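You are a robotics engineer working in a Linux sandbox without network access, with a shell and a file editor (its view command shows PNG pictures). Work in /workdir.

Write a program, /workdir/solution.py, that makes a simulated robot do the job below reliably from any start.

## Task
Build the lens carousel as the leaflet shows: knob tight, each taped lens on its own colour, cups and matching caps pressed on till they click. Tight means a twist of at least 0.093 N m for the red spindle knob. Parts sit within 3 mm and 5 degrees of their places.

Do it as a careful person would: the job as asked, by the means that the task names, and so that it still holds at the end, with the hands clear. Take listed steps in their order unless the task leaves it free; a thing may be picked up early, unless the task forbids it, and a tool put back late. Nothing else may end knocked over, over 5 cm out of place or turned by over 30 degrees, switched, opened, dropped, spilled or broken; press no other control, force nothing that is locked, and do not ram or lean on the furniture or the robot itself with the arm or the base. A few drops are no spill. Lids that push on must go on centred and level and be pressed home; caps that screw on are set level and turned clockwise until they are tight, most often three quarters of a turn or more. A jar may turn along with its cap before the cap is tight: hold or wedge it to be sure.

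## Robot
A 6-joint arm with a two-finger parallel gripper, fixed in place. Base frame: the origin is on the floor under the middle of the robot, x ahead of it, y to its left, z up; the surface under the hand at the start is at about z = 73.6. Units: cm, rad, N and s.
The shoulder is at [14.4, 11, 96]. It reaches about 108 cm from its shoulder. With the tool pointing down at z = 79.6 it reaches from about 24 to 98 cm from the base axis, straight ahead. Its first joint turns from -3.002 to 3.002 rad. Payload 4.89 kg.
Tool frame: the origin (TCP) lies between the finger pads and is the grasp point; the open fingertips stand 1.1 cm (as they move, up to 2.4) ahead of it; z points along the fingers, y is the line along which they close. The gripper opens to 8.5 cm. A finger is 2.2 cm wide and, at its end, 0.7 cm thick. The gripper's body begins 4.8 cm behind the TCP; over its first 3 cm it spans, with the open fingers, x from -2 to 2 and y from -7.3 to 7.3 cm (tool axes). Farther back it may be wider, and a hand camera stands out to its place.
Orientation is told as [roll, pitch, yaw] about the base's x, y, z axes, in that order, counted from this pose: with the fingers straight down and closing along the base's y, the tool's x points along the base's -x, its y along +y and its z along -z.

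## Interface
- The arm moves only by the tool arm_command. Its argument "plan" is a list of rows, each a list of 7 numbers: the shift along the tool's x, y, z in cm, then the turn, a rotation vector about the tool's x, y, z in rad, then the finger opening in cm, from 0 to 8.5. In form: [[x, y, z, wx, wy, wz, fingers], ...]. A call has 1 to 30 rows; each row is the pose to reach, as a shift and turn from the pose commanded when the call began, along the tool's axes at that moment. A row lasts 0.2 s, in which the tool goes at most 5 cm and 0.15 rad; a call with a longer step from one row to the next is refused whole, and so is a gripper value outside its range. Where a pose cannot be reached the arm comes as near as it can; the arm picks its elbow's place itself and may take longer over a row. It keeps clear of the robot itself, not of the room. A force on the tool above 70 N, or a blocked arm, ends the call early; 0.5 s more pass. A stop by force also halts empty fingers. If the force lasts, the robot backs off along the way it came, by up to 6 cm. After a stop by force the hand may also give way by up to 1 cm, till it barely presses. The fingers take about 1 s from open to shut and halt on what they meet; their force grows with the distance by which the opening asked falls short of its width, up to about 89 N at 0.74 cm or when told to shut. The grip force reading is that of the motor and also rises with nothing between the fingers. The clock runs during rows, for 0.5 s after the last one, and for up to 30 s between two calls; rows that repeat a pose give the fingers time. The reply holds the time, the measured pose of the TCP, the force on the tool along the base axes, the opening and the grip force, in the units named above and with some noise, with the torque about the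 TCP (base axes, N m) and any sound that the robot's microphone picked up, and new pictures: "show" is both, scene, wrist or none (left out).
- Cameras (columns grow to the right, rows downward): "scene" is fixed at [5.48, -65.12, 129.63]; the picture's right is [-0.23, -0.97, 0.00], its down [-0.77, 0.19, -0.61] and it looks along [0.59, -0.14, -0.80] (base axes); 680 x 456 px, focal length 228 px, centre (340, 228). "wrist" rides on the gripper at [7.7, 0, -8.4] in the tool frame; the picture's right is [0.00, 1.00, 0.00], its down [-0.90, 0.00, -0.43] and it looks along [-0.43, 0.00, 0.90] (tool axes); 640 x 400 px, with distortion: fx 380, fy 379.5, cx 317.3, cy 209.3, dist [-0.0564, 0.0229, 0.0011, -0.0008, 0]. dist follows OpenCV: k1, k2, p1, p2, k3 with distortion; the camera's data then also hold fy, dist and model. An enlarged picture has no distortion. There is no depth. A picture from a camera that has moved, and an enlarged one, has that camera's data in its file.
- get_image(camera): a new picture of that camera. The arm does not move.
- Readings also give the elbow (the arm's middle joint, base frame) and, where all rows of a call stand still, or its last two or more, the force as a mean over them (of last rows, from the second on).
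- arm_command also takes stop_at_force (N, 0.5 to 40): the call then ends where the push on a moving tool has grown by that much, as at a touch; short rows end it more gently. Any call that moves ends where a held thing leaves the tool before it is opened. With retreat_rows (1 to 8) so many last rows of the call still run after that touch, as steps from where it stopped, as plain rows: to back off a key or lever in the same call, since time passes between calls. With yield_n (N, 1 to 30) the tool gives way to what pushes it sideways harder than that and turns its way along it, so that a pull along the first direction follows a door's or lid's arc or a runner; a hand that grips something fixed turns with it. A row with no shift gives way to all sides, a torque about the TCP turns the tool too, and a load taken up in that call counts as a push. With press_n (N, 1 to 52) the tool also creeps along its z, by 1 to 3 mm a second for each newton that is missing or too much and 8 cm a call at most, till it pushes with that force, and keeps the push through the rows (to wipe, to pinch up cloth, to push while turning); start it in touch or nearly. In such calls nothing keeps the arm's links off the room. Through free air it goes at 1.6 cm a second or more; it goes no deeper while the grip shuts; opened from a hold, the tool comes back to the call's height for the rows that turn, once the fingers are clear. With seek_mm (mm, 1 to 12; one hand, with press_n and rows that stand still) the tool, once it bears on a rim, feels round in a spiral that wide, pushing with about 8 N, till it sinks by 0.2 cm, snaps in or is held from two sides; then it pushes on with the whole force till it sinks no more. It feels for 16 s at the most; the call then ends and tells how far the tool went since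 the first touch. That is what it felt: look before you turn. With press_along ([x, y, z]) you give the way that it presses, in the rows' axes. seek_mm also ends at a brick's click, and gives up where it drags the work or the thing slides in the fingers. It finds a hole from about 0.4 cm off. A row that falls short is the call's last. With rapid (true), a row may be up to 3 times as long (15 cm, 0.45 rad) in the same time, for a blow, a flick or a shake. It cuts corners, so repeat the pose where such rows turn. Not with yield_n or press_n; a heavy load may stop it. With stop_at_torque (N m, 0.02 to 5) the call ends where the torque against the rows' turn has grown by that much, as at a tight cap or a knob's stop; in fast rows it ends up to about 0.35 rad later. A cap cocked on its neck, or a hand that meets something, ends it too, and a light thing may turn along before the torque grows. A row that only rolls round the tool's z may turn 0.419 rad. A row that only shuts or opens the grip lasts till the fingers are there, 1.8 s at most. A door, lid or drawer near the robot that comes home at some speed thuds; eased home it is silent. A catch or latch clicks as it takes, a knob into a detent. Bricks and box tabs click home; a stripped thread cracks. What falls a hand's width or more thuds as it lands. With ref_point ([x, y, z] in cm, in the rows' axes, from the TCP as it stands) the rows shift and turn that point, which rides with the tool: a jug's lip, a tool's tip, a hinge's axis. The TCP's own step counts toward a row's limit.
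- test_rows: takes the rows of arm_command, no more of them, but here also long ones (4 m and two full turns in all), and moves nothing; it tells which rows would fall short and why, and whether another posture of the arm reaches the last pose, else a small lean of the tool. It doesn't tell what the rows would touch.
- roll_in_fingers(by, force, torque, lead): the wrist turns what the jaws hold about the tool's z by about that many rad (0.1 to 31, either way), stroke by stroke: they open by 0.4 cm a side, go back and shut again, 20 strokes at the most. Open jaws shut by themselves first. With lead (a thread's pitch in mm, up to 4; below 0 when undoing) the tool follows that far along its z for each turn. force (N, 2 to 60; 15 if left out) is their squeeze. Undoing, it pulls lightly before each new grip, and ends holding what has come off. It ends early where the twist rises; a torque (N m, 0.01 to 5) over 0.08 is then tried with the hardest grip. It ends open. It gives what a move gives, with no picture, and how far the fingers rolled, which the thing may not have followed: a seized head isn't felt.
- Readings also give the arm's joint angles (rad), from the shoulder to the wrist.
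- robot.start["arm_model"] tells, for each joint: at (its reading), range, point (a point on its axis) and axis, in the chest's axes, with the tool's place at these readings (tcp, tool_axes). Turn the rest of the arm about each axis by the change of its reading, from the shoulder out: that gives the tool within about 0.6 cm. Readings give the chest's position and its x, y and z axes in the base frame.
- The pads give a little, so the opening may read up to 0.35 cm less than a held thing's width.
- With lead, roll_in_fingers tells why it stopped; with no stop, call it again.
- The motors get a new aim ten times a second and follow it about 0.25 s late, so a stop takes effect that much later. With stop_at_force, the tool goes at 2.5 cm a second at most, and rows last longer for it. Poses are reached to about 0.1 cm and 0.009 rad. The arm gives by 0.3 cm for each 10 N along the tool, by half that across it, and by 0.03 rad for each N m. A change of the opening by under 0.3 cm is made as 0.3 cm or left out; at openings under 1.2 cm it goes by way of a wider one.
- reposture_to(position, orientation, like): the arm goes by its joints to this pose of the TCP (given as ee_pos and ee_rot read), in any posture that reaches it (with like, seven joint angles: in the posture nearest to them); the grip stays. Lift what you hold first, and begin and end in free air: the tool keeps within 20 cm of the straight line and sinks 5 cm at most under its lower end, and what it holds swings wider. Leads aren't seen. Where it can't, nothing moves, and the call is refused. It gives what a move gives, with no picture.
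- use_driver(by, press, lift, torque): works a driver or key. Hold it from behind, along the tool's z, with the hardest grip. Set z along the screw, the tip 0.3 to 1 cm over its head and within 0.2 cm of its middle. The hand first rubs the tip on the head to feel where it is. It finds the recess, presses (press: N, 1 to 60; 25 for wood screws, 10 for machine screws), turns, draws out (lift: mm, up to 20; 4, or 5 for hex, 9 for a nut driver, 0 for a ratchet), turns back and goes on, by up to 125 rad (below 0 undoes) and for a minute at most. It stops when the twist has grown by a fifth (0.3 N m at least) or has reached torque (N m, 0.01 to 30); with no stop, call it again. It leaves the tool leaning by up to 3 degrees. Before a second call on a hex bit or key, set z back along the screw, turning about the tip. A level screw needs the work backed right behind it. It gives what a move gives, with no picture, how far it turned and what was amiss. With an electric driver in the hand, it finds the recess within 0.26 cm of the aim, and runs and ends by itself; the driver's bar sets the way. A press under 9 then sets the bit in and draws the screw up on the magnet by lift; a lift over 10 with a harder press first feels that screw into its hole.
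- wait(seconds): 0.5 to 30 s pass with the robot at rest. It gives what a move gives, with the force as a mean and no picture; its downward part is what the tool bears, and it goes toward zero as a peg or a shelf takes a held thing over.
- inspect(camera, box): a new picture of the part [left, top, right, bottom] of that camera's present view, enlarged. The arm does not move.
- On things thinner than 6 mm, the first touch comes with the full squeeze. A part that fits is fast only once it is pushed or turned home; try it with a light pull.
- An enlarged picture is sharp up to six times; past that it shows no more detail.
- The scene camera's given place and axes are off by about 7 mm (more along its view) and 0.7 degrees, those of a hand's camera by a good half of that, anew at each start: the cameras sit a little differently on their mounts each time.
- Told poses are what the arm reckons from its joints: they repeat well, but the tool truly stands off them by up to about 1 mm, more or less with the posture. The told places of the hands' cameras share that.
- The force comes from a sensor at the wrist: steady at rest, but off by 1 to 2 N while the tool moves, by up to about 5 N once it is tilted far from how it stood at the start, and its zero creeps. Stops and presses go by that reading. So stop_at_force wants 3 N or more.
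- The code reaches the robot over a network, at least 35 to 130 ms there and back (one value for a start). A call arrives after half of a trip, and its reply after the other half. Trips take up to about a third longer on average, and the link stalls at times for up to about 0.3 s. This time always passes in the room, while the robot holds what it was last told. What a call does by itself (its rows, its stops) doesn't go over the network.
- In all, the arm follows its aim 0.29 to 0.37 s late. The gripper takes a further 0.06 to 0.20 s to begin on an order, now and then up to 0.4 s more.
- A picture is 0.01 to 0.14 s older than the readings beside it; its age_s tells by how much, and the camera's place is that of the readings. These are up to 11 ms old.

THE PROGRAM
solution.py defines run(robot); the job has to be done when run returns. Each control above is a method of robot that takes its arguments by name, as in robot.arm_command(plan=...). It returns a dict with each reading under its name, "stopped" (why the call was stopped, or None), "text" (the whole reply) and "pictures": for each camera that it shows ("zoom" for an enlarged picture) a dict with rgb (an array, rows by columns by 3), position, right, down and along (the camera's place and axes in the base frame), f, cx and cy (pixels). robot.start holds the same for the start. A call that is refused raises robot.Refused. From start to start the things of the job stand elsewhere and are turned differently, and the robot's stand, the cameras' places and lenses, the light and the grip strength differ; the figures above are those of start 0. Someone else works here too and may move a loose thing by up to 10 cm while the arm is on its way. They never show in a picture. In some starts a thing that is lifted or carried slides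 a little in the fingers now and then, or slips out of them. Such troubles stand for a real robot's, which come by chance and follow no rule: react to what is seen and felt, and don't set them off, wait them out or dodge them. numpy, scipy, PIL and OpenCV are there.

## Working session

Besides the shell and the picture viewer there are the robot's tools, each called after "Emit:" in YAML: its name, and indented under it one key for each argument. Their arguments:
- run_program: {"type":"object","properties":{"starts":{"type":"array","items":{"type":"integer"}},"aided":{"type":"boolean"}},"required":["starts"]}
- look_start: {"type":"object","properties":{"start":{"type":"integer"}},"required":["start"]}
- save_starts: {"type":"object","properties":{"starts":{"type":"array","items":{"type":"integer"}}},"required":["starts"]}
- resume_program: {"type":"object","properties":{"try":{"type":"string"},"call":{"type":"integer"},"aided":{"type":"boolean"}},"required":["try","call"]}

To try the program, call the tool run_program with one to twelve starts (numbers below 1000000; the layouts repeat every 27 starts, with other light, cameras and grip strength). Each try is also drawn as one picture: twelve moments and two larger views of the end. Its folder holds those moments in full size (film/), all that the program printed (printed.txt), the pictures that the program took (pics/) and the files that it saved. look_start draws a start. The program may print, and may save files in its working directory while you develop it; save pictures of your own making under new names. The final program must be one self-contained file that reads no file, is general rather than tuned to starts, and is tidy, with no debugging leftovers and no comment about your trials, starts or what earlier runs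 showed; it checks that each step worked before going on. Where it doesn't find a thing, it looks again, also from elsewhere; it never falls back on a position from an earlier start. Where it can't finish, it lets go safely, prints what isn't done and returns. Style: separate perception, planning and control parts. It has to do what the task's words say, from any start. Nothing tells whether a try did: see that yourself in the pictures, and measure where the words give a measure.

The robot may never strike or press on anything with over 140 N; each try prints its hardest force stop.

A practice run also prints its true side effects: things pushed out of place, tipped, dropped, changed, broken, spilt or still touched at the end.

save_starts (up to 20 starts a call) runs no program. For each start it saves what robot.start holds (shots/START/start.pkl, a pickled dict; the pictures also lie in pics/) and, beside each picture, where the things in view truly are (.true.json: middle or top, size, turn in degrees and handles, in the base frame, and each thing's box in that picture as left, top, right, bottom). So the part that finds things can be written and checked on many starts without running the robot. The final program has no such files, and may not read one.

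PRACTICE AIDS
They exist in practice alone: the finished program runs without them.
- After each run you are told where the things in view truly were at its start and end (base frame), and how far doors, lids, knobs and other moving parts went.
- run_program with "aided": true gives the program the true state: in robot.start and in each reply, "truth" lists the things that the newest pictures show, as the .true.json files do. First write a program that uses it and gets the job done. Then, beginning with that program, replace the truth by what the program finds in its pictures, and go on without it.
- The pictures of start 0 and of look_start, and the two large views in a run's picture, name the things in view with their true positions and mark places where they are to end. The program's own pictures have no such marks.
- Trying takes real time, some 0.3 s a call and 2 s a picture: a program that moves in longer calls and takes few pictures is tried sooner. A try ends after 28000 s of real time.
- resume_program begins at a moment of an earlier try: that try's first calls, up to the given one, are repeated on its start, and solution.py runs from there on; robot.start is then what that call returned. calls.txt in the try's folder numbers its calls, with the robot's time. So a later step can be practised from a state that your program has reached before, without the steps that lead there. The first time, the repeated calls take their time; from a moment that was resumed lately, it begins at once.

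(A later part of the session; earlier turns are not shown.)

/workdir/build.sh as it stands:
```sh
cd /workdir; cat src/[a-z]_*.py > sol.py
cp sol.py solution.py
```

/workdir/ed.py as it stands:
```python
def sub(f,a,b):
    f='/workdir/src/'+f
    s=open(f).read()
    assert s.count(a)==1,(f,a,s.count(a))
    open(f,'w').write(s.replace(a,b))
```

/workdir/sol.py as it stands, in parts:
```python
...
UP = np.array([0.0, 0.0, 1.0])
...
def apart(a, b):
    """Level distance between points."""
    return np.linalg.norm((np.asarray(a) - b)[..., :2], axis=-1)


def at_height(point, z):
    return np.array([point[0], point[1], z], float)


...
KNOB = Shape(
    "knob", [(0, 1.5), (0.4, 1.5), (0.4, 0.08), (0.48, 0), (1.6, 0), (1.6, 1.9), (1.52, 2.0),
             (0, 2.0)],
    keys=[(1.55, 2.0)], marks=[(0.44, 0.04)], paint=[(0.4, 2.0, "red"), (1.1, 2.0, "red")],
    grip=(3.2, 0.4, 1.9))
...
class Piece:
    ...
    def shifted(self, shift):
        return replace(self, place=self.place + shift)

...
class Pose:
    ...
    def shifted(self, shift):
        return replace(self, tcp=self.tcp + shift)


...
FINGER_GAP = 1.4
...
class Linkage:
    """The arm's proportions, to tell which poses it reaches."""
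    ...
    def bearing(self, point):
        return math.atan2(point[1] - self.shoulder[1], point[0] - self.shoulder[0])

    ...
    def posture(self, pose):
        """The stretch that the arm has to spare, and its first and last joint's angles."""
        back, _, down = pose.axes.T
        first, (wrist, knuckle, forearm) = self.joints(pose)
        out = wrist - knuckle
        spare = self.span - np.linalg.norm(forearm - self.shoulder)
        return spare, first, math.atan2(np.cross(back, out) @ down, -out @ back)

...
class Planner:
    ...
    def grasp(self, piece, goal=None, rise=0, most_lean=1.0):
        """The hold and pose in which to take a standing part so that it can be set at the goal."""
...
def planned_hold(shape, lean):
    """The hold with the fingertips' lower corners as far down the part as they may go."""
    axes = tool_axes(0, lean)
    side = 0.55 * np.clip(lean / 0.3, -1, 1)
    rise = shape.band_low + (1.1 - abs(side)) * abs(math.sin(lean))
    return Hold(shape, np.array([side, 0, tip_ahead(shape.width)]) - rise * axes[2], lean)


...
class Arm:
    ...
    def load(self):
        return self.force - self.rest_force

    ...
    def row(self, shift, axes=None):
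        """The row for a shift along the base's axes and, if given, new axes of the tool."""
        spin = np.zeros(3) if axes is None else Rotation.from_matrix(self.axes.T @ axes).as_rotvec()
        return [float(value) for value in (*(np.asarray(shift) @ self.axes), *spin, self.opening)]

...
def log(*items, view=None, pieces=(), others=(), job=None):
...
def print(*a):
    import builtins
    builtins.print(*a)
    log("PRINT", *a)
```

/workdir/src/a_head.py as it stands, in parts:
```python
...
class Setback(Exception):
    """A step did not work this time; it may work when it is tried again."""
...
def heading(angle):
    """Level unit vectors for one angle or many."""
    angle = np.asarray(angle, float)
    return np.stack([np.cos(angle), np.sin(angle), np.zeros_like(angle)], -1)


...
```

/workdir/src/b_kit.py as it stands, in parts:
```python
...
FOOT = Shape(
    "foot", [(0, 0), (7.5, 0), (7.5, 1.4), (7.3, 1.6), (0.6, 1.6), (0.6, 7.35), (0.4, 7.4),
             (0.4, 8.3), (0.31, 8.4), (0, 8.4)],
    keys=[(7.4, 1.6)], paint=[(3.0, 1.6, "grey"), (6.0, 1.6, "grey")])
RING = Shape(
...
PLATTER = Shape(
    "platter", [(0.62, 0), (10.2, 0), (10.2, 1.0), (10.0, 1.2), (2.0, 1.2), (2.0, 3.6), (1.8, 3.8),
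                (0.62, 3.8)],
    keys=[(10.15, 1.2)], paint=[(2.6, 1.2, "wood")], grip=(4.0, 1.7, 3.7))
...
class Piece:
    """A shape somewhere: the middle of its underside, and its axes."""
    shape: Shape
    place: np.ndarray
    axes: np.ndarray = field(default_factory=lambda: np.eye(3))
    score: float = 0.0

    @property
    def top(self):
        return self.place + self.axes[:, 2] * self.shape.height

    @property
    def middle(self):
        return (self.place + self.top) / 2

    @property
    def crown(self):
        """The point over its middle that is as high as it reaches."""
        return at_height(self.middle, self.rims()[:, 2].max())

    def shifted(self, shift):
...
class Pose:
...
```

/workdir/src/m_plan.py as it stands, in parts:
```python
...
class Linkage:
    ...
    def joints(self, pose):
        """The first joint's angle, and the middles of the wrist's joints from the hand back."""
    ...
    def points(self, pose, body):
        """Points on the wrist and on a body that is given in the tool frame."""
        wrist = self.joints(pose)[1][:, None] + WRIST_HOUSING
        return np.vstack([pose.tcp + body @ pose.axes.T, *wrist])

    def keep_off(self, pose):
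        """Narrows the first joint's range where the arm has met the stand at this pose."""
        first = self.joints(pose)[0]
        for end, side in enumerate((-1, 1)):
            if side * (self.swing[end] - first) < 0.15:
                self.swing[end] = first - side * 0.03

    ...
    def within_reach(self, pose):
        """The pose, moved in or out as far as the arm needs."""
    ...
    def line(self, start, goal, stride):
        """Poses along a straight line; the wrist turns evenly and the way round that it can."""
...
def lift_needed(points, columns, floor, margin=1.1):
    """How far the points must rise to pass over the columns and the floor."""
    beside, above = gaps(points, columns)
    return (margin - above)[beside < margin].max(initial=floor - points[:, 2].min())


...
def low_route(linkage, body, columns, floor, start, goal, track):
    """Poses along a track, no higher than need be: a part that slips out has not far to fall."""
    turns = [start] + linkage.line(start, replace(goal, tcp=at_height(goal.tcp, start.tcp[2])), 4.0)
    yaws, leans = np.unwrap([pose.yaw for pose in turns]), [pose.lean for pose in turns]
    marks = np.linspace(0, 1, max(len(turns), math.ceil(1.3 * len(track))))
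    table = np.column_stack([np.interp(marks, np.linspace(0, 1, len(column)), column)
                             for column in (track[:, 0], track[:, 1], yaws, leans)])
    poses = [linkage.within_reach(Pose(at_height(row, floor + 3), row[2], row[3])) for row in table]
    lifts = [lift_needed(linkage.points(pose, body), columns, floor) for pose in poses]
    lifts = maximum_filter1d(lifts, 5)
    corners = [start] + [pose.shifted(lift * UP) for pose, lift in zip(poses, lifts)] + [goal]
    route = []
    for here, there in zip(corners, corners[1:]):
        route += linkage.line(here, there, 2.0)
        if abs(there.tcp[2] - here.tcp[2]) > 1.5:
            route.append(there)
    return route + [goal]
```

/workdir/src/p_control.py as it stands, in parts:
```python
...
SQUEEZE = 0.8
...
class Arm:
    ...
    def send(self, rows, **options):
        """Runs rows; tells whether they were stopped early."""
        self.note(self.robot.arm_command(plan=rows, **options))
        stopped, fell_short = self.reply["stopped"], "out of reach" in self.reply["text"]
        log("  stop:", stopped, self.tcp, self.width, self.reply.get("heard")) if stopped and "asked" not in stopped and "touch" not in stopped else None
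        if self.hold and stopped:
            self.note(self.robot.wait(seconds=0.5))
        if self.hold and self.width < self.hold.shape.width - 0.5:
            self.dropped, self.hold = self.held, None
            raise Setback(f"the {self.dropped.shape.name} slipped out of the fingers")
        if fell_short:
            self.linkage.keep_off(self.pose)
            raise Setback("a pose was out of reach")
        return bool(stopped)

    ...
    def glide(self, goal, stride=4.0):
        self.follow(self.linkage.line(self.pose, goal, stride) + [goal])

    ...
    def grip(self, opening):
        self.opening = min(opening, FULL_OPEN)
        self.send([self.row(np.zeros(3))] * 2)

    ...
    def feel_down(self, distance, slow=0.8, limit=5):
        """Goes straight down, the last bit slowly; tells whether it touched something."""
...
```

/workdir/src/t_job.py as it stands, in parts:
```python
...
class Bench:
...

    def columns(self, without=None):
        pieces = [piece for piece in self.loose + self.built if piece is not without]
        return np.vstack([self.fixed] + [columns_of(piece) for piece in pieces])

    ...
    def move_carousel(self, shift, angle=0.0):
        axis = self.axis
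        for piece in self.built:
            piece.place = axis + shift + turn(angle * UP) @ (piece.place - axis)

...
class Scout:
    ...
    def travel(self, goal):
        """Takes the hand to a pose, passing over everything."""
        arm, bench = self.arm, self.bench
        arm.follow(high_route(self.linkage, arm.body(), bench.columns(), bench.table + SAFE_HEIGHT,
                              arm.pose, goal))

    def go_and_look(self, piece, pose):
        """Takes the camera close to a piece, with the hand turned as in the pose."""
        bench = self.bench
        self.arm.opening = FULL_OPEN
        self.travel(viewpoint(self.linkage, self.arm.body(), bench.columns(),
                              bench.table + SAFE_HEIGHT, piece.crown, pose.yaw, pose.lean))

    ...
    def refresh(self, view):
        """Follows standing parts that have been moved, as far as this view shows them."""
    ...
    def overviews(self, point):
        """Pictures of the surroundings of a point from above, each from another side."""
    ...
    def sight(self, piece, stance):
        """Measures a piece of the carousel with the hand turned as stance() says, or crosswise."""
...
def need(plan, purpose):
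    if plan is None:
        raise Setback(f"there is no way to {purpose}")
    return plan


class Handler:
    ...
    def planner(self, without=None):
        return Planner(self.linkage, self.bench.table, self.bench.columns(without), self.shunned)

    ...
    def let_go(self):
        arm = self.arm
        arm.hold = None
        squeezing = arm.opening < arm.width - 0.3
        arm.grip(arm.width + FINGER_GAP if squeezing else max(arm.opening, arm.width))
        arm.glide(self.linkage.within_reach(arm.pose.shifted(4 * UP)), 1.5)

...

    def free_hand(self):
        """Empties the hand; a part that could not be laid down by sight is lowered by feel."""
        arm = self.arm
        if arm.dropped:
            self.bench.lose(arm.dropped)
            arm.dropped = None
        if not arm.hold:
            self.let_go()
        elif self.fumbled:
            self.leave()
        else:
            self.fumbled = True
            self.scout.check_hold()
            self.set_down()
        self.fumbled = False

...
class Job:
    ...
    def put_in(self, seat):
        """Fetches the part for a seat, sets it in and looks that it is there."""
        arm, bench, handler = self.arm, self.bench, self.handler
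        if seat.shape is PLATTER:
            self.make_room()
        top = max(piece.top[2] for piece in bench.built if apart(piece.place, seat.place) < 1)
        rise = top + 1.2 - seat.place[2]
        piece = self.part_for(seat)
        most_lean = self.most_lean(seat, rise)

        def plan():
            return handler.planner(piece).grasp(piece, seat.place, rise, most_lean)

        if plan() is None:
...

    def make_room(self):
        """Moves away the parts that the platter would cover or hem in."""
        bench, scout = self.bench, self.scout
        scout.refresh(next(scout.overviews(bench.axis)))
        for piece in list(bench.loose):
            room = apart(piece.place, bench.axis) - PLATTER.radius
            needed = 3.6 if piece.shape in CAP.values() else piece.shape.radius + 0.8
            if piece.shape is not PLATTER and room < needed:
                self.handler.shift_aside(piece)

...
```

```bash
cd /workdir && sh build.sh && ls shots/23 shots/23/pics && cat > t_reach.py <<'EOF'
import pickle, json, glob, numpy as np
from sol import *
for n in range(27):
    s = pickle.load(open(f'shots/{n}/start.pkl','rb'))
    L = Linkage(s)
    things = {}
    for f in glob.glob(f'shots/{n}/pics/*.true.json'):
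        t = json.load(open(f))
        for o in (t if isinstance(t, list) else t.get('things', t)):
            things[o['name']] = o
    if n == 23:
        for k,o in things.items(): print(k, o)
    foot = [o for k,o in things.items() if 'foot' in k][0]
    p = np.array(foot.get('middle') or foot.get('top'))
    z0 = p[2]-4.2
    pose = planned_hold(KNOB,0).pose(at_height(p, z0+7.4), L.bearing(p))
    print(n, p, 'dist %.1f'%apart(p, L.shoulder), 'bearing %.2f'%L.bearing(p), 'spare %.2f %.2f'%(L.posture(pose)[0], L.posture(pose.shifted(2.2*UP))[0]), 'first %.2f'%L.posture(pose)[1], L.shoulder.round(1), round(L.span,2))
EOF
python3 t_reach.py
```

```text
shots/23:
pics
start.pkl

shots/23/pics:
000_scene.json
000_scene.png
000_scene.true.json
000_wrist.json
000_wrist.png
000_wrist.true.jsonTraceback (most recent call last):
  File "/workdir/t_reach.py", line 15, in <module>
    z0 = p[2]-4.2
         ~^^^
IndexError: too many indices for array: array is 0-dimensional, but 1 were indexed
```

```bash
cd /workdir && python3 -c "
import json
t=json.load(open('shots/23/pics/000_scene.true.json'))
print(type(t))
for o in (t if isinstance(t,list) else t['things']): print(o)
"
```

```text
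<class 'dict'>
{'name': 'iron carousel foot', 'centre': [79.6, -54.4, 78.2], 'size': [15.0, 15.0, 8.4], 'yaw': -38.0, 'tilt': 0, 'foot_top_z': [74.0, 82.4], 'box': [476, 362, 546, 439]}
{'name': 'nylon glide ring', 'centre': [77.6, -23.4, 74.6], 'size': [5.6, 5.6, 1.2], 'yaw': -128.0, 'tilt': 0, 'foot_top_z': [74.0, 75.2], 'box': [517, 270, 541, 290]}
{'name': 'pegged wooden platter', 'centre': [91.0, -32.9, 75.9], 'size': [20.4, 20.4, 3.8], 'yaw': -129.0, 'tilt': 0, 'foot_top_z': [74.0, 77.8], 'box': [532, 297, 620, 384]}
{'name': 'brass collar', 'centre': [59.8, -38.2, 74.4], 'size': [2.8, 2.8, 0.8], 'yaw': -84.0, 'tilt': 0, 'foot_top_z': [74.0, 74.8], 'box': [445, 290, 456, 300]}
{'name': 'green-taped lens', 'centre': [46.9, -60.6, 77.3], 'size': [5.7, 5.7, 6.6], 'yaw': -152.0, 'tilt': 0, 'foot_top_z': [74.0, 80.6], 'box': [363, 334, 388, 361]}
{'name': 'yellow-taped lens', 'centre': [46.8, -74.6, 76.3], 'size': [5.3, 5.3, 4.7], 'yaw': 36.0, 'tilt': 0, 'foot_top_z': [74.0, 78.7], 'box': [335, 392, 359, 423]}
{'name': 'white-taped lens', 'centre': [54.4, -49.8, 77.6], 'size': [5.1, 5.1, 7.3], 'yaw': 82.0, 'tilt': 0, 'foot_top_z': [74.0, 81.3], 'box': [408, 311, 434, 334]}
{'name': 'red spindle knob', 'centre': [71.7, -27.3, 75.0], 'size': [3.2, 3.2, 2.0], 'yaw': -68.0, 'tilt': 0, 'foot_top_z': [74.0, 76.0], 'box': [497, 275, 513, 288]}
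{'name': 'grey lens cup', 'centre': [64.5, -29.3, 75.0], 'size': [5.5, 5.5, 2.1], 'yaw': 44.0, 'tilt': 0, 'foot_top_z': [74.0, 76.1], 'box': [466, 265, 490, 286]}
{'name': 'blue-dotted cap', 'centre': [68.7, -71.7, 74.6], 'size': [5.3, 5.3, 1.2], 'yaw': -105.0, 'tilt': 0, 'foot_top_z': [74.0, 75.1], 'box': [427, 434, 453, 456]}
{'name': 'grey lens cup', 'centre': [70.8, -40.9, 75.0], 'size': [5.5, 5.5, 2.1], 'yaw': -51.0, 'tilt': 0, 'foot_top_z': [74.0, 76.1], 'box': [476, 313, 502, 336]}
{'name': 'green-dotted cap', 'centre': [61.1, -60.6, 74.6], 'size': [5.7, 5.7, 1.2], 'yaw': 160.0, 'tilt': 0, 'foot_top_z': [74.0, 75.1], 'box': [414, 366, 439, 393]}
{'name': 'grey lens cup', 'centre': [65.1, -48.2, 75.0], 'size': [5.5, 5.5, 2.1], 'yaw': 153.0, 'tilt': 0, 'foot_top_z': [74.0, 76.1], 'box': [446, 328, 472, 352]}
{'name': 'yellow-dotted cap', 'centre': [54.5, -70.3, 74.6], 'size': [4.9, 4.9, 1.2], 'yaw': 178.0, 'tilt': 0, 'foot_top_z': [74.0, 75.1], 'box': [373, 392, 395, 418]}
{'name': 'grey lens cup', 'centre': [40.8, -51.8, 75.0], 'size': [5.5, 5.5, 2.1], 'yaw': 180.0, 'tilt': 0, 'foot_top_z': [74.0, 76.1], 'box': [358, 293, 378, 315]}
{'name': 'white-dotted cap', 'centre': [32.5, -67.4, 74.6], 'size': [4.5, 4.5, 1.2], 'yaw': -33.0, 'tilt': 0, 'foot_top_z': [74.0, 75.1], 'box': [302, 333, 320, 352]}
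```

```bash
cd /workdir && cat > t_reach.py <<'EOF'
import pickle, json, glob, numpy as np
from sol import *
import builtins; print = builtins.print
for n in range(27):
    s = pickle.load(open(f'shots/{n}/start.pkl','rb'))
    L = Linkage(s)
    things = {}
    for f in glob.glob(f'shots/{n}/pics/*.true.json'):
        for o in json.load(open(f))['things']:
            things[o['name']] = o
    foot = [o for k,o in things.items() if 'foot' in k]
    if not foot: print(n,'no foot'); continue
    p = np.array(foot[0]['centre'])
    z0 = p[2]-4.2
    pose = planned_hold(KNOB,0).pose(at_height(p, z0+7.4), L.bearing(p))
    print(n, p, 'dist %.1f'%apart(p, L.shoulder), 'bearing %.2f'%L.bearing(p), 'spare %.2f %.2f'%(L.posture(pose)[0], L.posture(pose.shifted(2.2*UP))[0]), 'first %.2f'%L.posture(pose)[1], L.shoulder.round(1), round(L.span,2), round(L.knuckle,2), round(L.sideways,2), round(L.hand,2))
EOF
python3 t_reach.py
```

```text
0 [ 41.5 -53.7  77.8] dist 64.4 bearing -0.99 spare 27.41 26.88 first -1.20 [ 6. -0. 96.] 81.7 10.0 13.4 24.2
1 [ 73.7 -35.9  77.4] dist 76.6 bearing -0.49 spare 15.24 14.83 first -0.66 [ 6. -0. 96.] 81.71 10.0 13.4 24.2
2 [ 55.1 -36.9  77.4] dist 61.4 bearing -0.64 spare 30.42 29.88 first -0.86 [ 6.  0. 96.] 81.71 10.0 13.4 24.21
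3 [ 54.2 -42.6  77.4] dist 64.3 bearing -0.72 spare 27.54 27.02 first -0.93 [ 6.  0. 96.] 81.71 10.0 13.4 24.21
4 [ 58.5 -51.1  78. ] dist 73.3 bearing -0.77 spare 18.48 18.02 first -0.96 [ 6.  0. 96.] 81.71 10.0 13.4 24.21
5 [ 61.2 -42.4  78.8] dist 69.6 bearing -0.66 spare 21.99 21.47 first -0.85 [ 6. -0. 96.] 81.69 10.0 13.41 24.2
6 [ 75.9 -45.2  78. ] dist 83.2 bearing -0.57 spare 8.53 8.13 first -0.74 [ 6. -0. 96.] 81.7 10.0 13.4 24.21
7 [ 55.8 -51.   78.8] dist 71.3 bearing -0.80 spare 20.31 19.80 first -0.99 [ 6.  0. 96.] 81.7 10.01 13.39 24.21
8 [ 48.1 -60.6  78.9] dist 73.8 bearing -0.96 spare 17.78 17.29 first -1.15 [ 6.  0. 96.] 81.7 10.0 13.4 24.2
9 [ 86.1 -35.8  78.5] dist 87.7 bearing -0.42 spare 3.95 3.56 first -0.57 [ 6. -0. 96.] 81.7 10.0 13.4 24.2
10 [ 83.8 -35.6  79.1] dist 85.6 bearing -0.43 spare 6.02 5.61 first -0.59 [ 6.  0. 96.] 81.7 10.01 13.4 24.2
11 [ 70.2 -33.1  79. ] dist 72.2 bearing -0.48 spare 19.30 18.80 first -0.66 [ 6.  0. 96.] 81.7 10.0 13.4 24.2
12 [ 64.7 -57.8  79. ] dist 82.4 bearing -0.78 spare 9.21 8.78 first -0.94 [ 6. -0. 96.] 81.7 10.0 13.4 24.2
13 [ 68.3 -52.   78.1] dist 81.1 bearing -0.70 spare 10.60 10.18 first -0.86 [ 6.  0. 96.] 81.7 10.0 13.4 24.2
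14 [ 63.3 -43.8  77.4] dist 72.1 bearing -0.65 spare 19.74 19.29 first -0.84 [ 6.  0. 96.] 81.7 10.0 13.39 24.21
15 [ 67.3 -50.6  78.1] dist 79.5 bearing -0.69 spare 12.26 11.83 first -0.86 [ 6.  0. 96.] 81.7 10.0 13.41 24.2
16 [ 60.1 -51.5  77.2] dist 74.7 bearing -0.76 spare 17.21 16.78 first -0.94 [ 6.  0. 96.] 81.7 10.0 13.4 24.2
17 [ 68.4 -47.2  78.7] dist 78.2 bearing -0.65 spare 13.40 12.95 first -0.82 [ 6.  0. 96.] 81.69 10.01 13.4 24.2
18 [ 44.4 -59.9  78.8] dist 71.1 bearing -1.00 spare 20.43 19.93 first -1.19 [ 6. -0. 96.] 81.69 10.0 13.4 24.21
19 [ 67.1 -44.1  77.7] dist 75.4 bearing -0.63 spare 16.44 16.01 first -0.80 [ 6.  0. 96.] 81.69 10.01 13.4 24.21
20 [ 52.1 -54.4  78.8] dist 71.3 bearing -0.87 spare 20.28 19.78 first -1.06 [ 6.  0. 96.] 81.71 10.0 13.4 24.2
21 [ 70.3 -42.2  77.3] dist 76.9 bearing -0.58 spare 14.98 14.57 first -0.76 [ 6.  0. 96.] 81.7 10.0 13.39 24.21
22 [ 75.2 -35.4  78.8] dist 77.7 bearing -0.47 spare 13.86 13.41 first -0.65 [ 6. -0. 96.] 81.69 10.0 13.4 24.21
23 [ 79.6 -54.4  78.2] dist 91.5 bearing -0.64 spare 0.20 -0.17 first -0.78 [ 6.  0. 96.] 81.69 10.0 13.41 24.2
24 [ 57.8 -56.2  77.3] dist 76.4 bearing -0.83 spare 15.45 15.04 first -1.00 [ 6. -0. 96.] 81.7 10.0 13.4 24.2
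25 [ 67.2 -47.8  78.4] dist 77.6 bearing -0.66 spare 14.05 13.61 first -0.84 [ 6.  0. 96.] 81.71 10.0 13.4 24.2
26 [ 68.  -49.3  78. ] dist 79.2 bearing -0.67 spare 12.54 12.12 first -0.84 [ 6. -0. 96.] 81.69 10.0 13.4 24.21
```

```bash
cd /workdir && ls runs | tail -8; d=$(ls -d runs/033*); echo $d; for x in $d; do ls $x; done | head -40; python3 -c "
import json
for n in (26,21,25):
  t=json.load(open(f'shots/{n}/pics/000_scene.true.json'))
  import math
  print(n)
  for o in t['things']:
    c=o.get('centre'); print('  ',o['name'], c, 'dist %.1f bearing %.2f'%(math.hypot(c[0]-6,c[1]), math.atan2(c[1],c[0]-6)))
"
```

```text
032_start59
033_start20
033_start21
033_start22
033_start23
033_start24
033_start25
033_start26
runs/033_start20 runs/033_start21 runs/033_start22 runs/033_start23 runs/033_start24 runs/033_start25 runs/033_start26
calls.txt
film
film.png
pics
printed.txt
solution.py
calls.txt
film
film.png
pics
printed.txt
solution.py
calls.txt
film
film.png
pics
printed.txt
solution.py
calls.txt
film
film.png
pics
printed.txt
solution.py
calls.txt
film
film.png
pics
printed.txt
solution.py
calls.txt
film
film.png
pics
printed.txt
solution.py
calls.txt
film
film.png
pics
26
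   iron carousel foot [68.0, -49.3, 78.0] dist 79.2 bearing -0.67
   nylon glide ring [63.1, -30.9, 74.4] dist 64.9 bearing -0.50
   pegged wooden platter [93.9, -41.7, 75.7] dist 97.3 bearing -0.44
   brass collar [71.5, -23.2, 74.2] dist 69.5 bearing -0.34
   blue-taped lens [70.5, -64.8, 76.7] dist 91.4 bearing -0.79
   green-taped lens [32.4, -70.4, 77.1] dist 75.2 bearing -1.21
   yellow-taped lens [58.6, -59.9, 76.2] dist 79.7 bearing -0.85
   white-taped lens [64.8, -72.1, 77.5] dist 93.0 bearing -0.89
   red spindle knob [85.2, -27.0, 74.8] dist 83.7 bearing -0.33
   grey lens cup [81.9, -59.1, 74.9] dist 96.2 bearing -0.66
   blue-dotted cap [35.1, -79.8, 74.4] dist 84.9 bearing -1.22
   grey lens cup [57.8, -39.7, 74.9] dist 65.3 bearing -0.65
   green-dotted cap [45.4, -70.1, 74.4] dist 80.4 bearing -1.06
   grey lens cup [52.4, -51.9, 74.9] dist 69.6 bearing -0.84
   yellow-dotted cap [40.2, -47.3, 74.4] dist 58.4 bearing -0.94
   grey lens cup [38.1, -59.1, 74.9] dist 67.3 bearing -1.07
21
   iron carousel foot [70.3, -42.2, 77.3] dist 76.9 bearing -0.58
   nylon glide ring [80.5, -6.1, 73.7] dist 74.7 bearing -0.08
   pegged wooden platter [93.9, -23.0, 75.0] dist 90.9 bearing -0.26
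   brass collar [90.9, -1.6, 73.5] dist 84.9 bearing -0.02
   blue-taped lens [89.0, -51.6, 76.0] dist 97.7 bearing -0.56
   green-taped lens [54.5, -59.3, 76.4] dist 76.6 bearing -0.89
   yellow-taped lens [47.4, -51.3, 75.5] dist 65.9 bearing -0.89
   white-taped lens [56.3, -80.8, 76.8] dist 95.2 bearing -1.01
   red spindle knob [76.1, -19.0, 74.1] dist 72.6 bearing -0.26
   grey lens cup [67.8, -22.2, 74.2] dist 65.7 bearing -0.34
   blue-dotted cap [67.4, -77.4, 73.7] dist 98.8 bearing -0.90
   grey lens cup [55.7, -28.2, 74.2] dist 57.1 bearing -0.52
   green-dotted cap [40.3, -61.3, 73.7] dist 70.2 bearing -1.06
   grey lens cup [53.0, -40.6, 74.2] dist 62.1 bearing -0.71
   yellow-dotted cap [64.3, -60.1, 73.7] dist 83.7 bearing -0.80
   grey lens cup [47.0, -71.3, 74.2] dist 82.2 bearing -1.05
25
   iron carousel foot [67.2, -47.8, 78.4] dist 77.7 bearing -0.66
   nylon glide ring [71.7, -17.3, 74.8] dist 67.9 bearing -0.26
   pegged wooden platter [91.3, -41.9, 76.1] dist 95.0 bearing -0.46
   brass collar [43.6, -36.3, 74.6] dist 52.3 bearing -0.77
   blue-taped lens [57.2, -61.8, 77.1] dist 80.3 bearing -0.88
   green-taped lens [32.8, -83.3, 77.5] dist 87.5 bearing -1.26
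   yellow-taped lens [60.2, -71.6, 76.6] dist 89.8 bearing -0.92
   white-taped lens [42.8, -67.8, 77.9] dist 77.1 bearing -1.07
   red spindle knob [82.3, -28.1, 75.2] dist 81.3 bearing -0.35
   grey lens cup [74.5, -31.0, 75.3] dist 75.2 bearing -0.42
   blue-dotted cap [70.0, -69.5, 74.8] dist 94.5 bearing -0.83
   grey lens cup [49.1, -57.1, 75.3] dist 71.5 bearing -0.92
   green-dotted cap [32.7, -65.3, 74.8] dist 70.5 bearing -1.18
   grey lens cup [50.4, -41.1, 75.3] dist 60.5 bearing -0.75
   yellow-dotted cap [28.2, -75.6, 74.8] dist 78.8 bearing -1.29
   grey lens cup [41.3, -47.0, 75.3] dist 58.8 bearing -0.93
```

```bash
cd /workdir && cp -r src src_v3 && cat ed.py && PYTHONPATH=. python3 - <<'EOF'
from ed import sub
sub('b_kit.py', '''paint=[(3.0, 1.6, "grey"), (6.0, 1.6, "grey")])''', '''paint=[(3.0, 1.6, "grey"), (6.0, 1.6, "grey")], grip=(1.2, 3.6, 7.3))''')
sub('p_control.py', '''        if fell_short:
''', '''        if fell_short:
            log("SHORT", self.tcp, self.pose.yaw, self.pose.lean, self.linkage.posture(self.pose), self.linkage.swing, self.reply["text"], np.round(rows, 2).tolist(), options)
''')
sub('t_job.py', '''    def columns(self, without=None):''', '''    @property
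    def base(self):
        """The widest piece of the carousel."""
        return max(self.built, key=lambda piece: piece.shape.radius)

    def columns(self, without=None):''')
sub('t_job.py', '''        bench = self.bench
        base = max(bench.built, key=lambda piece: piece.shape.radius)
''', '''        bench, base = self.bench, self.bench.base
''')
sub('t_job.py', '''    def free_hand(self):''', '''    def slide_carousel(self, goal):
        """Slides the carousel over the table by its spindle or hub."""
        arm, base = self.arm, self.bench.base

        def stance():
            return need(self.planner().grasp(base), f"take the {base.shape.name}")[1]

        self.scout.sight(base, stance)
        pose = stance()
        arm.opening = base.shape.width + FINGER_GAP
        self.scout.travel(pose.shifted(6 * UP))
        if arm.feel_down(6):
            raise Setback(f"the fingers met something on the way to the {base.shape.name}")
        arm.grip(base.shape.width - SQUEEZE)
        arm.glide(pose.shifted(at_height(goal - base.place, 0)), 0.2)
        log("slid", arm.tcp - pose.tcp, arm.force, arm.width)
        self.bench.move_carousel(at_height(arm.tcp - pose.tcp, 0))
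        self.let_go()

    def free_hand(self):''')
sub('t_job.py', '''        if seat.shape is PLATTER:
            self.make_room()
''', '''        if KNOB in self.to_do:
            self.draw_near()
        if seat.shape is PLATTER:
            self.make_room(bench.axis)
''')
sub('t_job.py', '''    def make_room(self):
        """Moves away the parts that the platter would cover or hem in."""
        bench, scout = self.bench, self.scout
        scout.refresh(next(scout.overviews(bench.axis)))
        for piece in list(bench.loose):
            room = apart(piece.place, bench.axis) - PLATTER.radius
''', '''    def draw_near(self):
        """Brings the carousel just so much nearer that the upright hand can turn the knob."""
        linkage, axis = self.arm.linkage, self.bench.axis
        bearing = linkage.bearing(axis)
        spare = linkage.posture(Pose(axis + FOOT.height * UP, bearing, 0))[0]
        if spare < 2:
            goal = axis - (3.5 - spare) * heading(bearing)
            self.make_room(goal)
            self.handler.slide_carousel(goal)

    def make_room(self, axis):
        """Moves away the parts that the platter would cover or hem in on this axis."""
        bench, scout = self.bench, self.scout
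        scout.refresh(next(scout.overviews(axis)))
        for piece in list(bench.loose):
            room = apart(piece.place, axis) - PLATTER.radius
''')
EOF
sh build.sh && python3 -c "import sol" && grep -n "\.width" src/c_view.py src/d_detect.py src/e_room.py src/f_held.py src/g_fallen.py
```

```text
def sub(f,a,b):
    f='/workdir/src/'+f
    s=open(f).read()
    assert s.count(a)==1,(f,a,s.count(a))
    open(f,'w').write(s.replace(a,b))
```

Emit:
run_program:
  starts: [26,23,21,25]

```text
start 26: the simulator could not run this start; take another

start 23: the simulator could not run this start; take another

start 21: the simulator could not run this start; take another

start 25: the simulator could not run this start; take another
```

```bash
cd /workdir && wc -l solution.py && python3 -c "import solution; print('ok')" && ls runs | tail -5 && df -h /workdir | tail -1 && du -sh runs
```

```text
2325 solution.py
ok
033_start22
033_start23
033_start24
033_start25
033_start26
/dev/vda        252G  9.0G   73G  12% /
7.3G	runs
```

Emit:
run_program:
  starts: [26]

```text
start 26: the program ran to its end; ended at 1478 s after 849 calls; force stops 0; side effects: none; picture: runs/036_start26/film.png
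truly, at the start (base frame, cm): iron carousel foot middle [68.0, -49.3, 78.0], turned 41.0 degrees; nylon glide ring middle [63.1, -30.9, 74.4], turned 29.0 degrees; pegged wooden platter middle [93.9, -41.7, 75.7], turned 32.0 degrees; brass collar middle [71.5, -23.2, 74.2], turned -120.0 degrees; blue-taped lens middle [70.5, -64.8, 76.7], turned 21.0 degrees; green-taped lens middle [32.4, -70.4, 77.1], turned 30.0 degrees; yellow-taped lens middle [58.6, -59.9, 76.2], turned -65.0 degrees; white-taped lens middle [64.8, -72.1, 77.5], turned -54.0 degrees; red spindle knob middle [85.2, -27.0, 74.8], turned 123.0 degrees; grey lens cup middle [81.9, -59.1, 74.9], turned -135.0 degrees; blue-dotted cap middle [35.1, -79.8, 74.4], turned -30.0 degrees; grey lens cup middle [57.8, -39.7, 74.9], turned -175.0 degrees; green-dotted cap middle [45.4, -70.1, 74.4], turned -9.0 degrees; grey lens cup middle [52.4, -51.9, 74.9], turned 10.0 degrees; yellow-dotted cap middle [40.2, -47.3, 74.4], turned -56.0 degrees; grey lens cup middle [38.1, -59.1, 74.9], turned -162.0 degrees
truly, at the end (base frame, cm): pegged wooden platter middle [68.1, -49.2, 78.5], turned 0.0 degrees; brass collar middle [68.1, -49.2, 80.8], turned -150.0 degrees; blue-taped lens middle [63.4, -54.0, 81.7], turned -60.0 degrees; green-taped lens middle [72.9, -53.9, 82.1], turned 59.0 degrees; yellow-taped lens middle [72.8, -44.5, 81.2], turned 42.0 degrees; white-taped lens middle [63.3, -44.6, 82.5], turned -44.0 degrees; red spindle knob middle [68.1, -49.2, 82.3], turned 92.0 degrees; grey lens cup middle [72.8, -53.9, 78.9], turned -148.0 degrees; blue-dotted cap middle [63.4, -54.0, 84.4], turned 4.0 degrees; grey lens cup middle [63.4, -44.6, 78.9], turned -178.0 degrees; green-dotted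 cap middle [72.9, -53.9, 85.2], turned 11.0 degrees; grey lens cup middle [72.7, -44.5, 78.9], turned -48.0 degrees; yellow-dotted cap middle [72.8, -44.5, 83.3], turned -37.0 degrees; grey lens cup middle [63.5, -53.9, 78.9], turned 176.0 degrees; white-dotted cap middle [63.3, -44.6, 85.9], turned -123.0 degrees
The carousel is built.
```

```bash
cd /workdir && cat runs/033_start26/printed.txt; wc -l runs/033_start26/calls.txt; tail -230 runs/033_start26/calls.txt | awk '{printf "%s | ", $0} END {print ""}' | cut -c1-9000; ls runs/033_start26/pics | tail -5
```

```text
Trying again: the yellow-taped lens sits badly in the fingers.
Trying again: the yellow-dotted cap slipped out of the fingers.
Trying again: a pose was out of reach.
Trying again: a pose was out of reach.
Trying again: a pose was out of reach.
Trying again: a pose was out of reach.
Trying again: a pose was out of reach.
Trying again: a pose was out of reach.
Trying again: a pose was out of reach.
Trying again: a pose was out of reach.
Trying again: a pose was out of reach.
Stopped, as the green-dotted cap slipped out of the fingers. Not done: green-dotted cap, blue-dotted cap.
1023 runs/033_start26/calls.txt
794 1415.3 s wait | 795 1416.6 s arm_command | 796 1418.1 s arm_command | 797 1422.5 s arm_command | 798 1422.6 s inspect | 799 1426.7 s arm_command | 800 1426.8 s get_image | 801 1426.9 s inspect | 802 1428.5 s arm_command | 803 1431.8 s arm_command | 804 1431.9 s inspect | 805 1433.1 s arm_command | 806 1435.4 s arm_command | 807 1437.3 s arm_command | 808 1438.8 s arm_command | 809 1440.1 s arm_command | 810 1440.2 s inspect | 811 1445.8 s arm_command | 812 1445.9 s inspect | 813 1448.7 s arm_command | 814 1448.8 s inspect | 815 1453.3 s arm_command | 816 1453.4 s inspect | 817 1457.6 s arm_command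 | 818 1457.7 s inspect | 819 1460.5 s arm_command | 820 1461.6 s wait | 821 1463.5 s arm_command | 822 1465.0 s arm_command | 823 1468.6 s arm_command | 824 1468.8 s inspect | 825 1472.0 s arm_command | 826 1472.1 s get_image | 827 1472.3 s inspect | 828 1473.8 s arm_command | 829 1477.2 s arm_command | 830 1477.3 s inspect | 831 1478.4 s arm_command | 832 1480.7 s arm_command | 833 1482.6 s arm_command | 834 1484.2 s arm_command | 835 1485.7 s arm_command | 836 1485.8 s inspect | 837 1491.2 s arm_command | 838 1491.4 s inspect | 839 1494.2 s arm_command | 840 1494.3 s inspect | 841 1498.8 s arm_command | 842 1498.9 s inspect | 843 1503.3 s arm_command | 844 1503.4 s inspect | 845 1506.3 s arm_command | 846 1507.4 s wait | 847 1508.7 s arm_command | 848 1510.2 s arm_command | 849 1516.0 s arm_command | 850 1516.1 s inspect | 851 1521.4 s arm_command | 852 1521.5 s get_image | 853 1521.6 s inspect | 854 1523.2 s arm_command | 855 1526.5 s arm_command | 856 1526.6 s inspect | 857 1527.8 s arm_command | 858 1530.1 s arm_command | 859 1532.0 s arm_command | 860 1533.5 s arm_command | 861 1534.9 s arm_command | 862 1535.0 s inspect | 863 1540.2 s arm_command | 864 1540.4 s inspect | 865 1543.4 s arm_command | 866 1543.5 s inspect | 867 1548.2 s arm_command | 868 1548.3 s inspect | 869 1552.7 s arm_command | 870 1552.8 s inspect | 871 1555.9 s arm_command | 872 1557.0 s wait | 873 1558.5 s arm_command | 874 1560.0 s arm_command | 875 1565.8 s arm_command | 876 1565.9 s inspect | 877 1571.2 s arm_command | 878 1571.3 s get_image | 879 1571.5 s inspect | 880 1573.0 s arm_command | 881 1576.3 s arm_command | 882 1576.5 s inspect | 883 1577.6 s arm_command | 884 1579.9 s arm_command | 885 1581.8 s arm_command | 886 1583.3 s arm_command | 887 1584.6 s arm_command | 888 1584.7 s inspect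 | 889 1590.0 s arm_command | 890 1590.1 s inspect | 891 1592.9 s arm_command | 892 1593.0 s inspect | 893 1597.6 s arm_command | 894 1597.7 s inspect | 895 1601.9 s arm_command | 896 1602.0 s inspect | 897 1604.9 s arm_command | 898 1606.0 s wait | 899 1607.5 s arm_command | 900 1609.0 s arm_command | 901 1614.8 s arm_command | 902 1615.0 s inspect | 903 1620.2 s arm_command | 904 1620.3 s get_image | 905 1620.5 s inspect | 906 1622.1 s arm_command | 907 1625.4 s arm_command | 908 1625.5 s inspect | 909 1626.7 s arm_command | 910 1629.0 s arm_command | 911 1630.9 s arm_command | 912 1632.4 s arm_command | 913 1633.7 s arm_command | 914 1633.8 s inspect | 915 1639.2 s arm_command | 916 1639.3 s inspect | 917 1642.1 s arm_command | 918 1642.2 s inspect | 919 1646.8 s arm_command | 920 1646.8 s inspect | 921 1651.0 s arm_command | 922 1651.2 s inspect | 923 1654.2 s arm_command | 924 1655.3 s wait | 925 1656.8 s arm_command | 926 1658.3 s arm_command | 927 1664.1 s arm_command | 928 1664.2 s inspect | 929 1669.5 s arm_command | 930 1669.6 s get_image | 931 1669.7 s inspect | 932 1671.3 s arm_command | 933 1674.6 s arm_command | 934 1674.7 s inspect | 935 1675.9 s arm_command | 936 1678.2 s arm_command | 937 1680.1 s arm_command | 938 1681.6 s arm_command | 939 1683.0 s arm_command | 940 1683.1 s inspect | 941 1688.6 s arm_command | 942 1688.7 s inspect | 943 1691.5 s arm_command | 944 1691.7 s inspect | 945 1696.4 s arm_command | 946 1696.5 s inspect | 947 1700.9 s arm_command | 948 1701.0 s inspect | 949 1704.0 s arm_command | 950 1705.1 s wait | 951 1706.4 s arm_command | 952 1707.9 s arm_command | 953 1713.7 s arm_command | 954 1713.8 s inspect | 955 1719.1 s arm_command | 956 1719.2 s get_image | 957 1719.3 s inspect | 958 1720.9 s arm_command | 959 1724.2 s arm_command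 | 960 1724.3 s inspect | 961 1725.5 s arm_command | 962 1727.8 s arm_command | 963 1729.5 s arm_command | 964 1731.0 s arm_command | 965 1732.3 s arm_command | 966 1732.4 s inspect | 967 1737.7 s arm_command | 968 1737.8 s inspect | 969 1740.7 s arm_command | 970 1740.8 s inspect | 971 1745.3 s arm_command | 972 1745.4 s inspect | 973 1749.6 s arm_command | 974 1749.7 s inspect | 975 1752.6 s arm_command | 976 1753.7 s wait | 977 1755.0 s arm_command | 978 1756.5 s arm_command | 979 1762.3 s arm_command | 980 1762.4 s inspect | 981 1767.7 s arm_command | 982 1767.8 s get_image | 983 1767.9 s inspect | 984 1769.5 s arm_command | 985 1772.8 s arm_command | 986 1772.9 s inspect | 987 1774.1 s arm_command | 988 1776.4 s arm_command | 989 1778.1 s arm_command | 990 1779.6 s arm_command | 991 1780.9 s arm_command | 992 1781.0 s inspect | 993 1786.3 s arm_command | 994 1786.4 s inspect | 995 1789.2 s arm_command | 996 1789.3 s inspect | 997 1794.0 s arm_command | 998 1794.1 s inspect | 999 1798.5 s arm_command | 1000 1798.6 s inspect | 1001 1801.7 s arm_command | 1002 1802.8 s wait | 1003 1804.1 s arm_command | 1004 1805.6 s arm_command | 1005 1811.4 s arm_command | 1006 1811.5 s inspect | 1007 1816.8 s arm_command | 1008 1817.1 s get_image | 1009 1817.2 s inspect | 1010 1818.8 s arm_command | 1011 1822.1 s arm_command | 1012 1822.2 s inspect | 1013 1823.4 s arm_command | 1014 1825.7 s arm_command | 1015 1827.8 s arm_command | 1016 1829.3 s arm_command | 1017 1830.6 s arm_command | 1018 1830.7 s inspect | 1019 1832.5 s arm_command | 1020 1833.6 s wait | 1021 1834.7 s arm_command | 1022 1836.3 s arm_command | 1023 1840.3 s arm_command | 
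990_zoom.png
993_zoom.json
993_zoom.png
999_zoom.json
999_zoom.png
```

```bash
cd /workdir && cat > solution.py <<'EOF'
def run(robot):
    print(robot.start["text"])
EOF
python3 - <<'EOF'
import json
for n in (830,836,838,840,842,844):
    try:
        j=json.load(open(f'/workdir/runs/033_start26/pics/{n}_zoom.json')); print(n, j['position'], j['along'])
    except Exception as e: print(n, e)
EOF
```

```text
830 [43.97, -66.4, 94.21] [0.1527, -0.4084, -0.8999]
836 [Errno 2] No such file or directory: '/workdir/runs/033_start26/pics/836_zoom.json'
838 [Errno 2] No such file or directory: '/workdir/runs/033_start26/pics/838_zoom.json'
840 [Errno 2] No such file or directory: '/workdir/runs/033_start26/pics/840_zoom.json'
842 [Errno 2] No such file or directory: '/workdir/runs/033_start26/pics/842_zoom.json'
844 [Errno 2] No such file or directory: '/workdir/runs/033_start26/pics/844_zoom.json'
```

Emit:
resume_program:
  try: "033_start26"
  call: 837

```text
start 26: the program ran to its end; ended at 1491 s after 0 calls; force stops 0; side effects: lt cap green is still touched; picture: runs/037_start26/film.png
truly, at the start (base frame, cm): iron carousel foot middle [68.0, -49.3, 78.0], turned 41.0 degrees; nylon glide ring middle [63.1, -30.9, 74.4], turned 29.0 degrees; pegged wooden platter middle [93.9, -41.7, 75.7], turned 32.0 degrees; brass collar middle [71.5, -23.2, 74.2], turned -120.0 degrees; blue-taped lens middle [70.5, -64.8, 76.7], turned 21.0 degrees; green-taped lens middle [32.4, -70.4, 77.1], turned 30.0 degrees; yellow-taped lens middle [58.6, -59.9, 76.2], turned -65.0 degrees; white-taped lens middle [64.8, -72.1, 77.5], turned -54.0 degrees; red spindle knob middle [85.2, -27.0, 74.8], turned 123.0 degrees; grey lens cup middle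 [81.9, -59.1, 74.9], turned -135.0 degrees; blue-dotted cap middle [35.1, -79.8, 74.4], turned -30.0 degrees; grey lens cup middle [57.8, -39.7, 74.9], turned -175.0 degrees; green-dotted cap middle [45.4, -70.1, 74.4], turned -9.0 degrees; grey lens cup middle [52.4, -51.9, 74.9], turned 10.0 degrees; yellow-dotted cap middle [40.2, -47.3, 74.4], turned -56.0 degrees; grey lens cup middle [38.1, -59.1, 74.9], turned -162.0 degrees
truly, at the end (base frame, cm): pegged wooden platter middle [68.1, -49.3, 78.5], turned 5.0 degrees; blue-taped lens middle [63.9, -54.4, 81.7], turned -50.0 degrees; blue-dotted cap middle [35.1, -79.8, 74.4], turned -30.0 degrees; green-dotted cap middle [70.9, -64.8, 77.6], turned -25.0 degrees; grey lens cup middle [63.8, -54.3, 78.9], turned 178.0 degrees; leaflet middle [68.8, -94.2, 87.1], turned -138.0 degrees
clock: 1491.2
ee_pos: [70.9, -64.89, 79.21]
ee_rot: [0.002, -0.004, -1.49]
contact_force: [1.0, -0.1, 0.0]
moment: [-0.02, 0.11, -0.03]
gripper_width: 5.64
finger_force: 78.7
joint angles: [-0.932, 1.36, 0.0, 0.25, 1.613, 1.571, 0.559]
elbow: [31.3, -32.89, 104.89]
joints allow a turn about the tool's z of: [2.443, -3.491]
chest position: [0.0, -0.01, 95.99]
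chest axes: [[1.0, 0.0, 0.0], [0.0, 1.0, 0.0], [0.0, 0.0, 1.0]]
```

Emit:
resume_program:
  try: "033_start26"
  call: 839

```text
start 26: the program ran to its end; ended at 1494 s after 0 calls; force stops 0; side effects: lt cap green is still touched; picture: runs/038_start26/film.png
truly, at the start (base frame, cm): iron carousel foot middle [68.0, -49.3, 78.0], turned 41.0 degrees; nylon glide ring middle [63.1, -30.9, 74.4], turned 29.0 degrees; pegged wooden platter middle [93.9, -41.7, 75.7], turned 32.0 degrees; brass collar middle [71.5, -23.2, 74.2], turned -120.0 degrees; blue-taped lens middle [70.5, -64.8, 76.7], turned 21.0 degrees; green-taped lens middle [32.4, -70.4, 77.1], turned 30.0 degrees; yellow-taped lens middle [58.6, -59.9, 76.2], turned -65.0 degrees; white-taped lens middle [64.8, -72.1, 77.5], turned -54.0 degrees; red spindle knob middle [85.2, -27.0, 74.8], turned 123.0 degrees; grey lens cup middle [81.9, -59.1, 74.9], turned -135.0 degrees; blue-dotted cap middle [35.1, -79.8, 74.4], turned -30.0 degrees; grey lens cup middle [57.8, -39.7, 74.9], turned -175.0 degrees; green-dotted cap middle [45.4, -70.1, 74.4], turned -9.0 degrees; grey lens cup middle [52.4, -51.9, 74.9], turned 10.0 degrees; yellow-dotted cap middle [40.2, -47.3, 74.4], turned -56.0 degrees; grey lens cup middle [38.1, -59.1, 74.9], turned -162.0 degrees
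truly, at the end (base frame, cm): pegged wooden platter middle [68.1, -49.3, 78.5], turned 5.0 degrees; blue-taped lens middle [63.9, -54.4, 81.7], turned -50.0 degrees; green-taped lens middle [73.2, -53.5, 82.1], turned 62.0 degrees; yellow-taped lens middle [72.3, -44.2, 81.2], turned 51.0 degrees; white-taped lens middle [62.9, -45.0, 82.5], turned -42.0 degrees; red spindle knob middle [68.1, -49.2, 82.3], turned 99.0 degrees; grey lens cup middle [73.1, -53.5, 78.9], turned -146.0 degrees; blue-dotted cap middle [35.1, -79.8, 74.4], turned -30.0 degrees; grey lens cup middle [63.0, -45.0, 78.9], turned -178.0 degrees; green-dotted cap middle [73.7, -61.3, 86.3], turned -24.0 degrees; grey lens cup middle [72.3, -44.2, 78.9], turned -48.0 degrees; yellow-dotted cap middle [72.3, -44.2, 83.3], turned -48.0 degrees; grey lens cup middle [63.8, -54.3, 78.9], turned 178.0 degrees; white-dotted cap middle [62.9, -45.0, 85.9], turned -124.0 degrees; leaflet middle [68.8, -94.2, 87.1], turned -138.0 degrees
clock: 1494.2
ee_pos: [73.67, -61.29, 87.88]
ee_rot: [0.005, -0.007, -1.473]
contact_force: [1.1, 0.1, 0.1]
moment: [-0.04, 0.13, -0.02]
gripper_width: 5.64
finger_force: 78.7
joint angles: [-0.883, 1.363, 0.0, 0.021, 1.395, 1.571, 0.59]
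elbow: [32.9, -31.69, 104.79]
out of reach, approached as far as the arm can: row 10 (row 10: joint 3 at its end (1 is at the shoulder); short by 0.6 cm and 0.0 rad)
joints allow a turn about the tool's z of: [2.443, -3.491]
chest position: [0.0, -0.01, 95.99]
chest axes: [[1.0, 0.0, 0.0], [0.0, 1.0, 0.0], [0.0, 0.0, 1.0]]
```

```bash
cd /workdir && python3 -c "
import pickle
s=pickle.load(open('shots/26/start.pkl','rb'))
print(s['arm_model'])"
```

```text
{'at': [-1.04126, 0.08308, 0.0, 1.7647, 1.8483, 1.57184, -1.04249], 'range': [[-2.96706, 2.96706], [-1.65806, 1.95477], [0.0, 0.0], [0.03491, 2.86234], [-1.15192, 4.76475], [-2.96706, 2.96706], [-3.05433, 3.05433]], 'point': [[6.0, 0.0, 0.0], [17.91, 6.97, 0.0], [17.91, 6.97, 0.0], [8.38, -2.69, 42.35], [27.43, -35.23, 31.64], [38.39, -28.81, 31.64], [43.44, -37.46, 21.64]], 'axis': [[0.0, 0.0, 1.0], [0.863, 0.5051, 0.0], [0.0, 0.0, 0.0], [0.863, 0.5051, 0.0], [-0.863, -0.5051, 0.0], [-0.5051, 0.863, -0.0006], [-0.0006, -0.0011, -1.0]], 'slides': [False, False, False, False, False, False, False], 'tcp': [43.43, -37.47, 7.44], 'tool_axes': [[-1.0, -0.0012, 0.0006], [-0.0012, 1.0, -0.0011], [-0.0006, -0.0011, -1.0]]}
```

```bash
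cd /workdir && PYTHONPATH=. python3 - <<'EOF'
from ed import sub
sub('m_plan.py', '''    poses = [linkage.within_reach(Pose(at_height(row, floor + 3), row[2], row[3])) for row in table]
    lifts = [lift_needed(linkage.points(pose, body), columns, floor) for pose in poses]
    lifts = maximum_filter1d(lifts, 5)
    corners = [start] + [pose.shifted(lift * UP) for pose, lift in zip(poses, lifts)] + [goal]
    route = []
    for here, there in zip(corners, corners[1:]):
        route += linkage.line(here, there, 2.0)
        if abs(there.tcp[2] - here.tcp[2]) > 1.5:
            route.append(there)
''', '''    poses = [Pose(at_height(row, floor + 3), row[2], row[3]) for row in table]
    for _ in range(2):  # the arm reaches less far once it is raised
        poses = [linkage.within_reach(pose) for pose in poses]
        levels = [pose.tcp[2] + lift_needed(linkage.points(pose, body), columns, floor)
                  for pose in poses]
        poses = [replace(pose, tcp=at_height(pose.tcp, level))
                 for pose, level in zip(poses, maximum_filter1d(levels, 5))]
    route = []
    for here, there in zip([start] + poses, poses + [goal]):
        route += linkage.line(here, there, 2.0)
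        if abs(there.tcp[2] - here.tcp[2]) > 1.5:
            route.append(route[-1])
''')
sub('m_plan.py', '''        """Narrows the first joint's range where the arm has met the stand at this pose."""
        first = self.joints(pose)[0]
''', '''        """Narrows the reach where the arm has fallen short, stretched or at its stand."""
        spare, first, _ = self.posture(pose)
        if spare < 1:
            self.span -= 0.3
''')
EOF
sh build.sh; cat runs/033_start22/printed.txt; ls runs/033_start22/film
```

```text
Trying again: the blue-dotted cap did not go in.
The carousel is built.
00_0s.png
01_42s.png
02_83s.png
03_142s.png
04_199s.png
05_280s.png
06_526s.png
07_723s.png
08_941s.png
09_1159s.png
10_1352s.png
11_1569s.png
```

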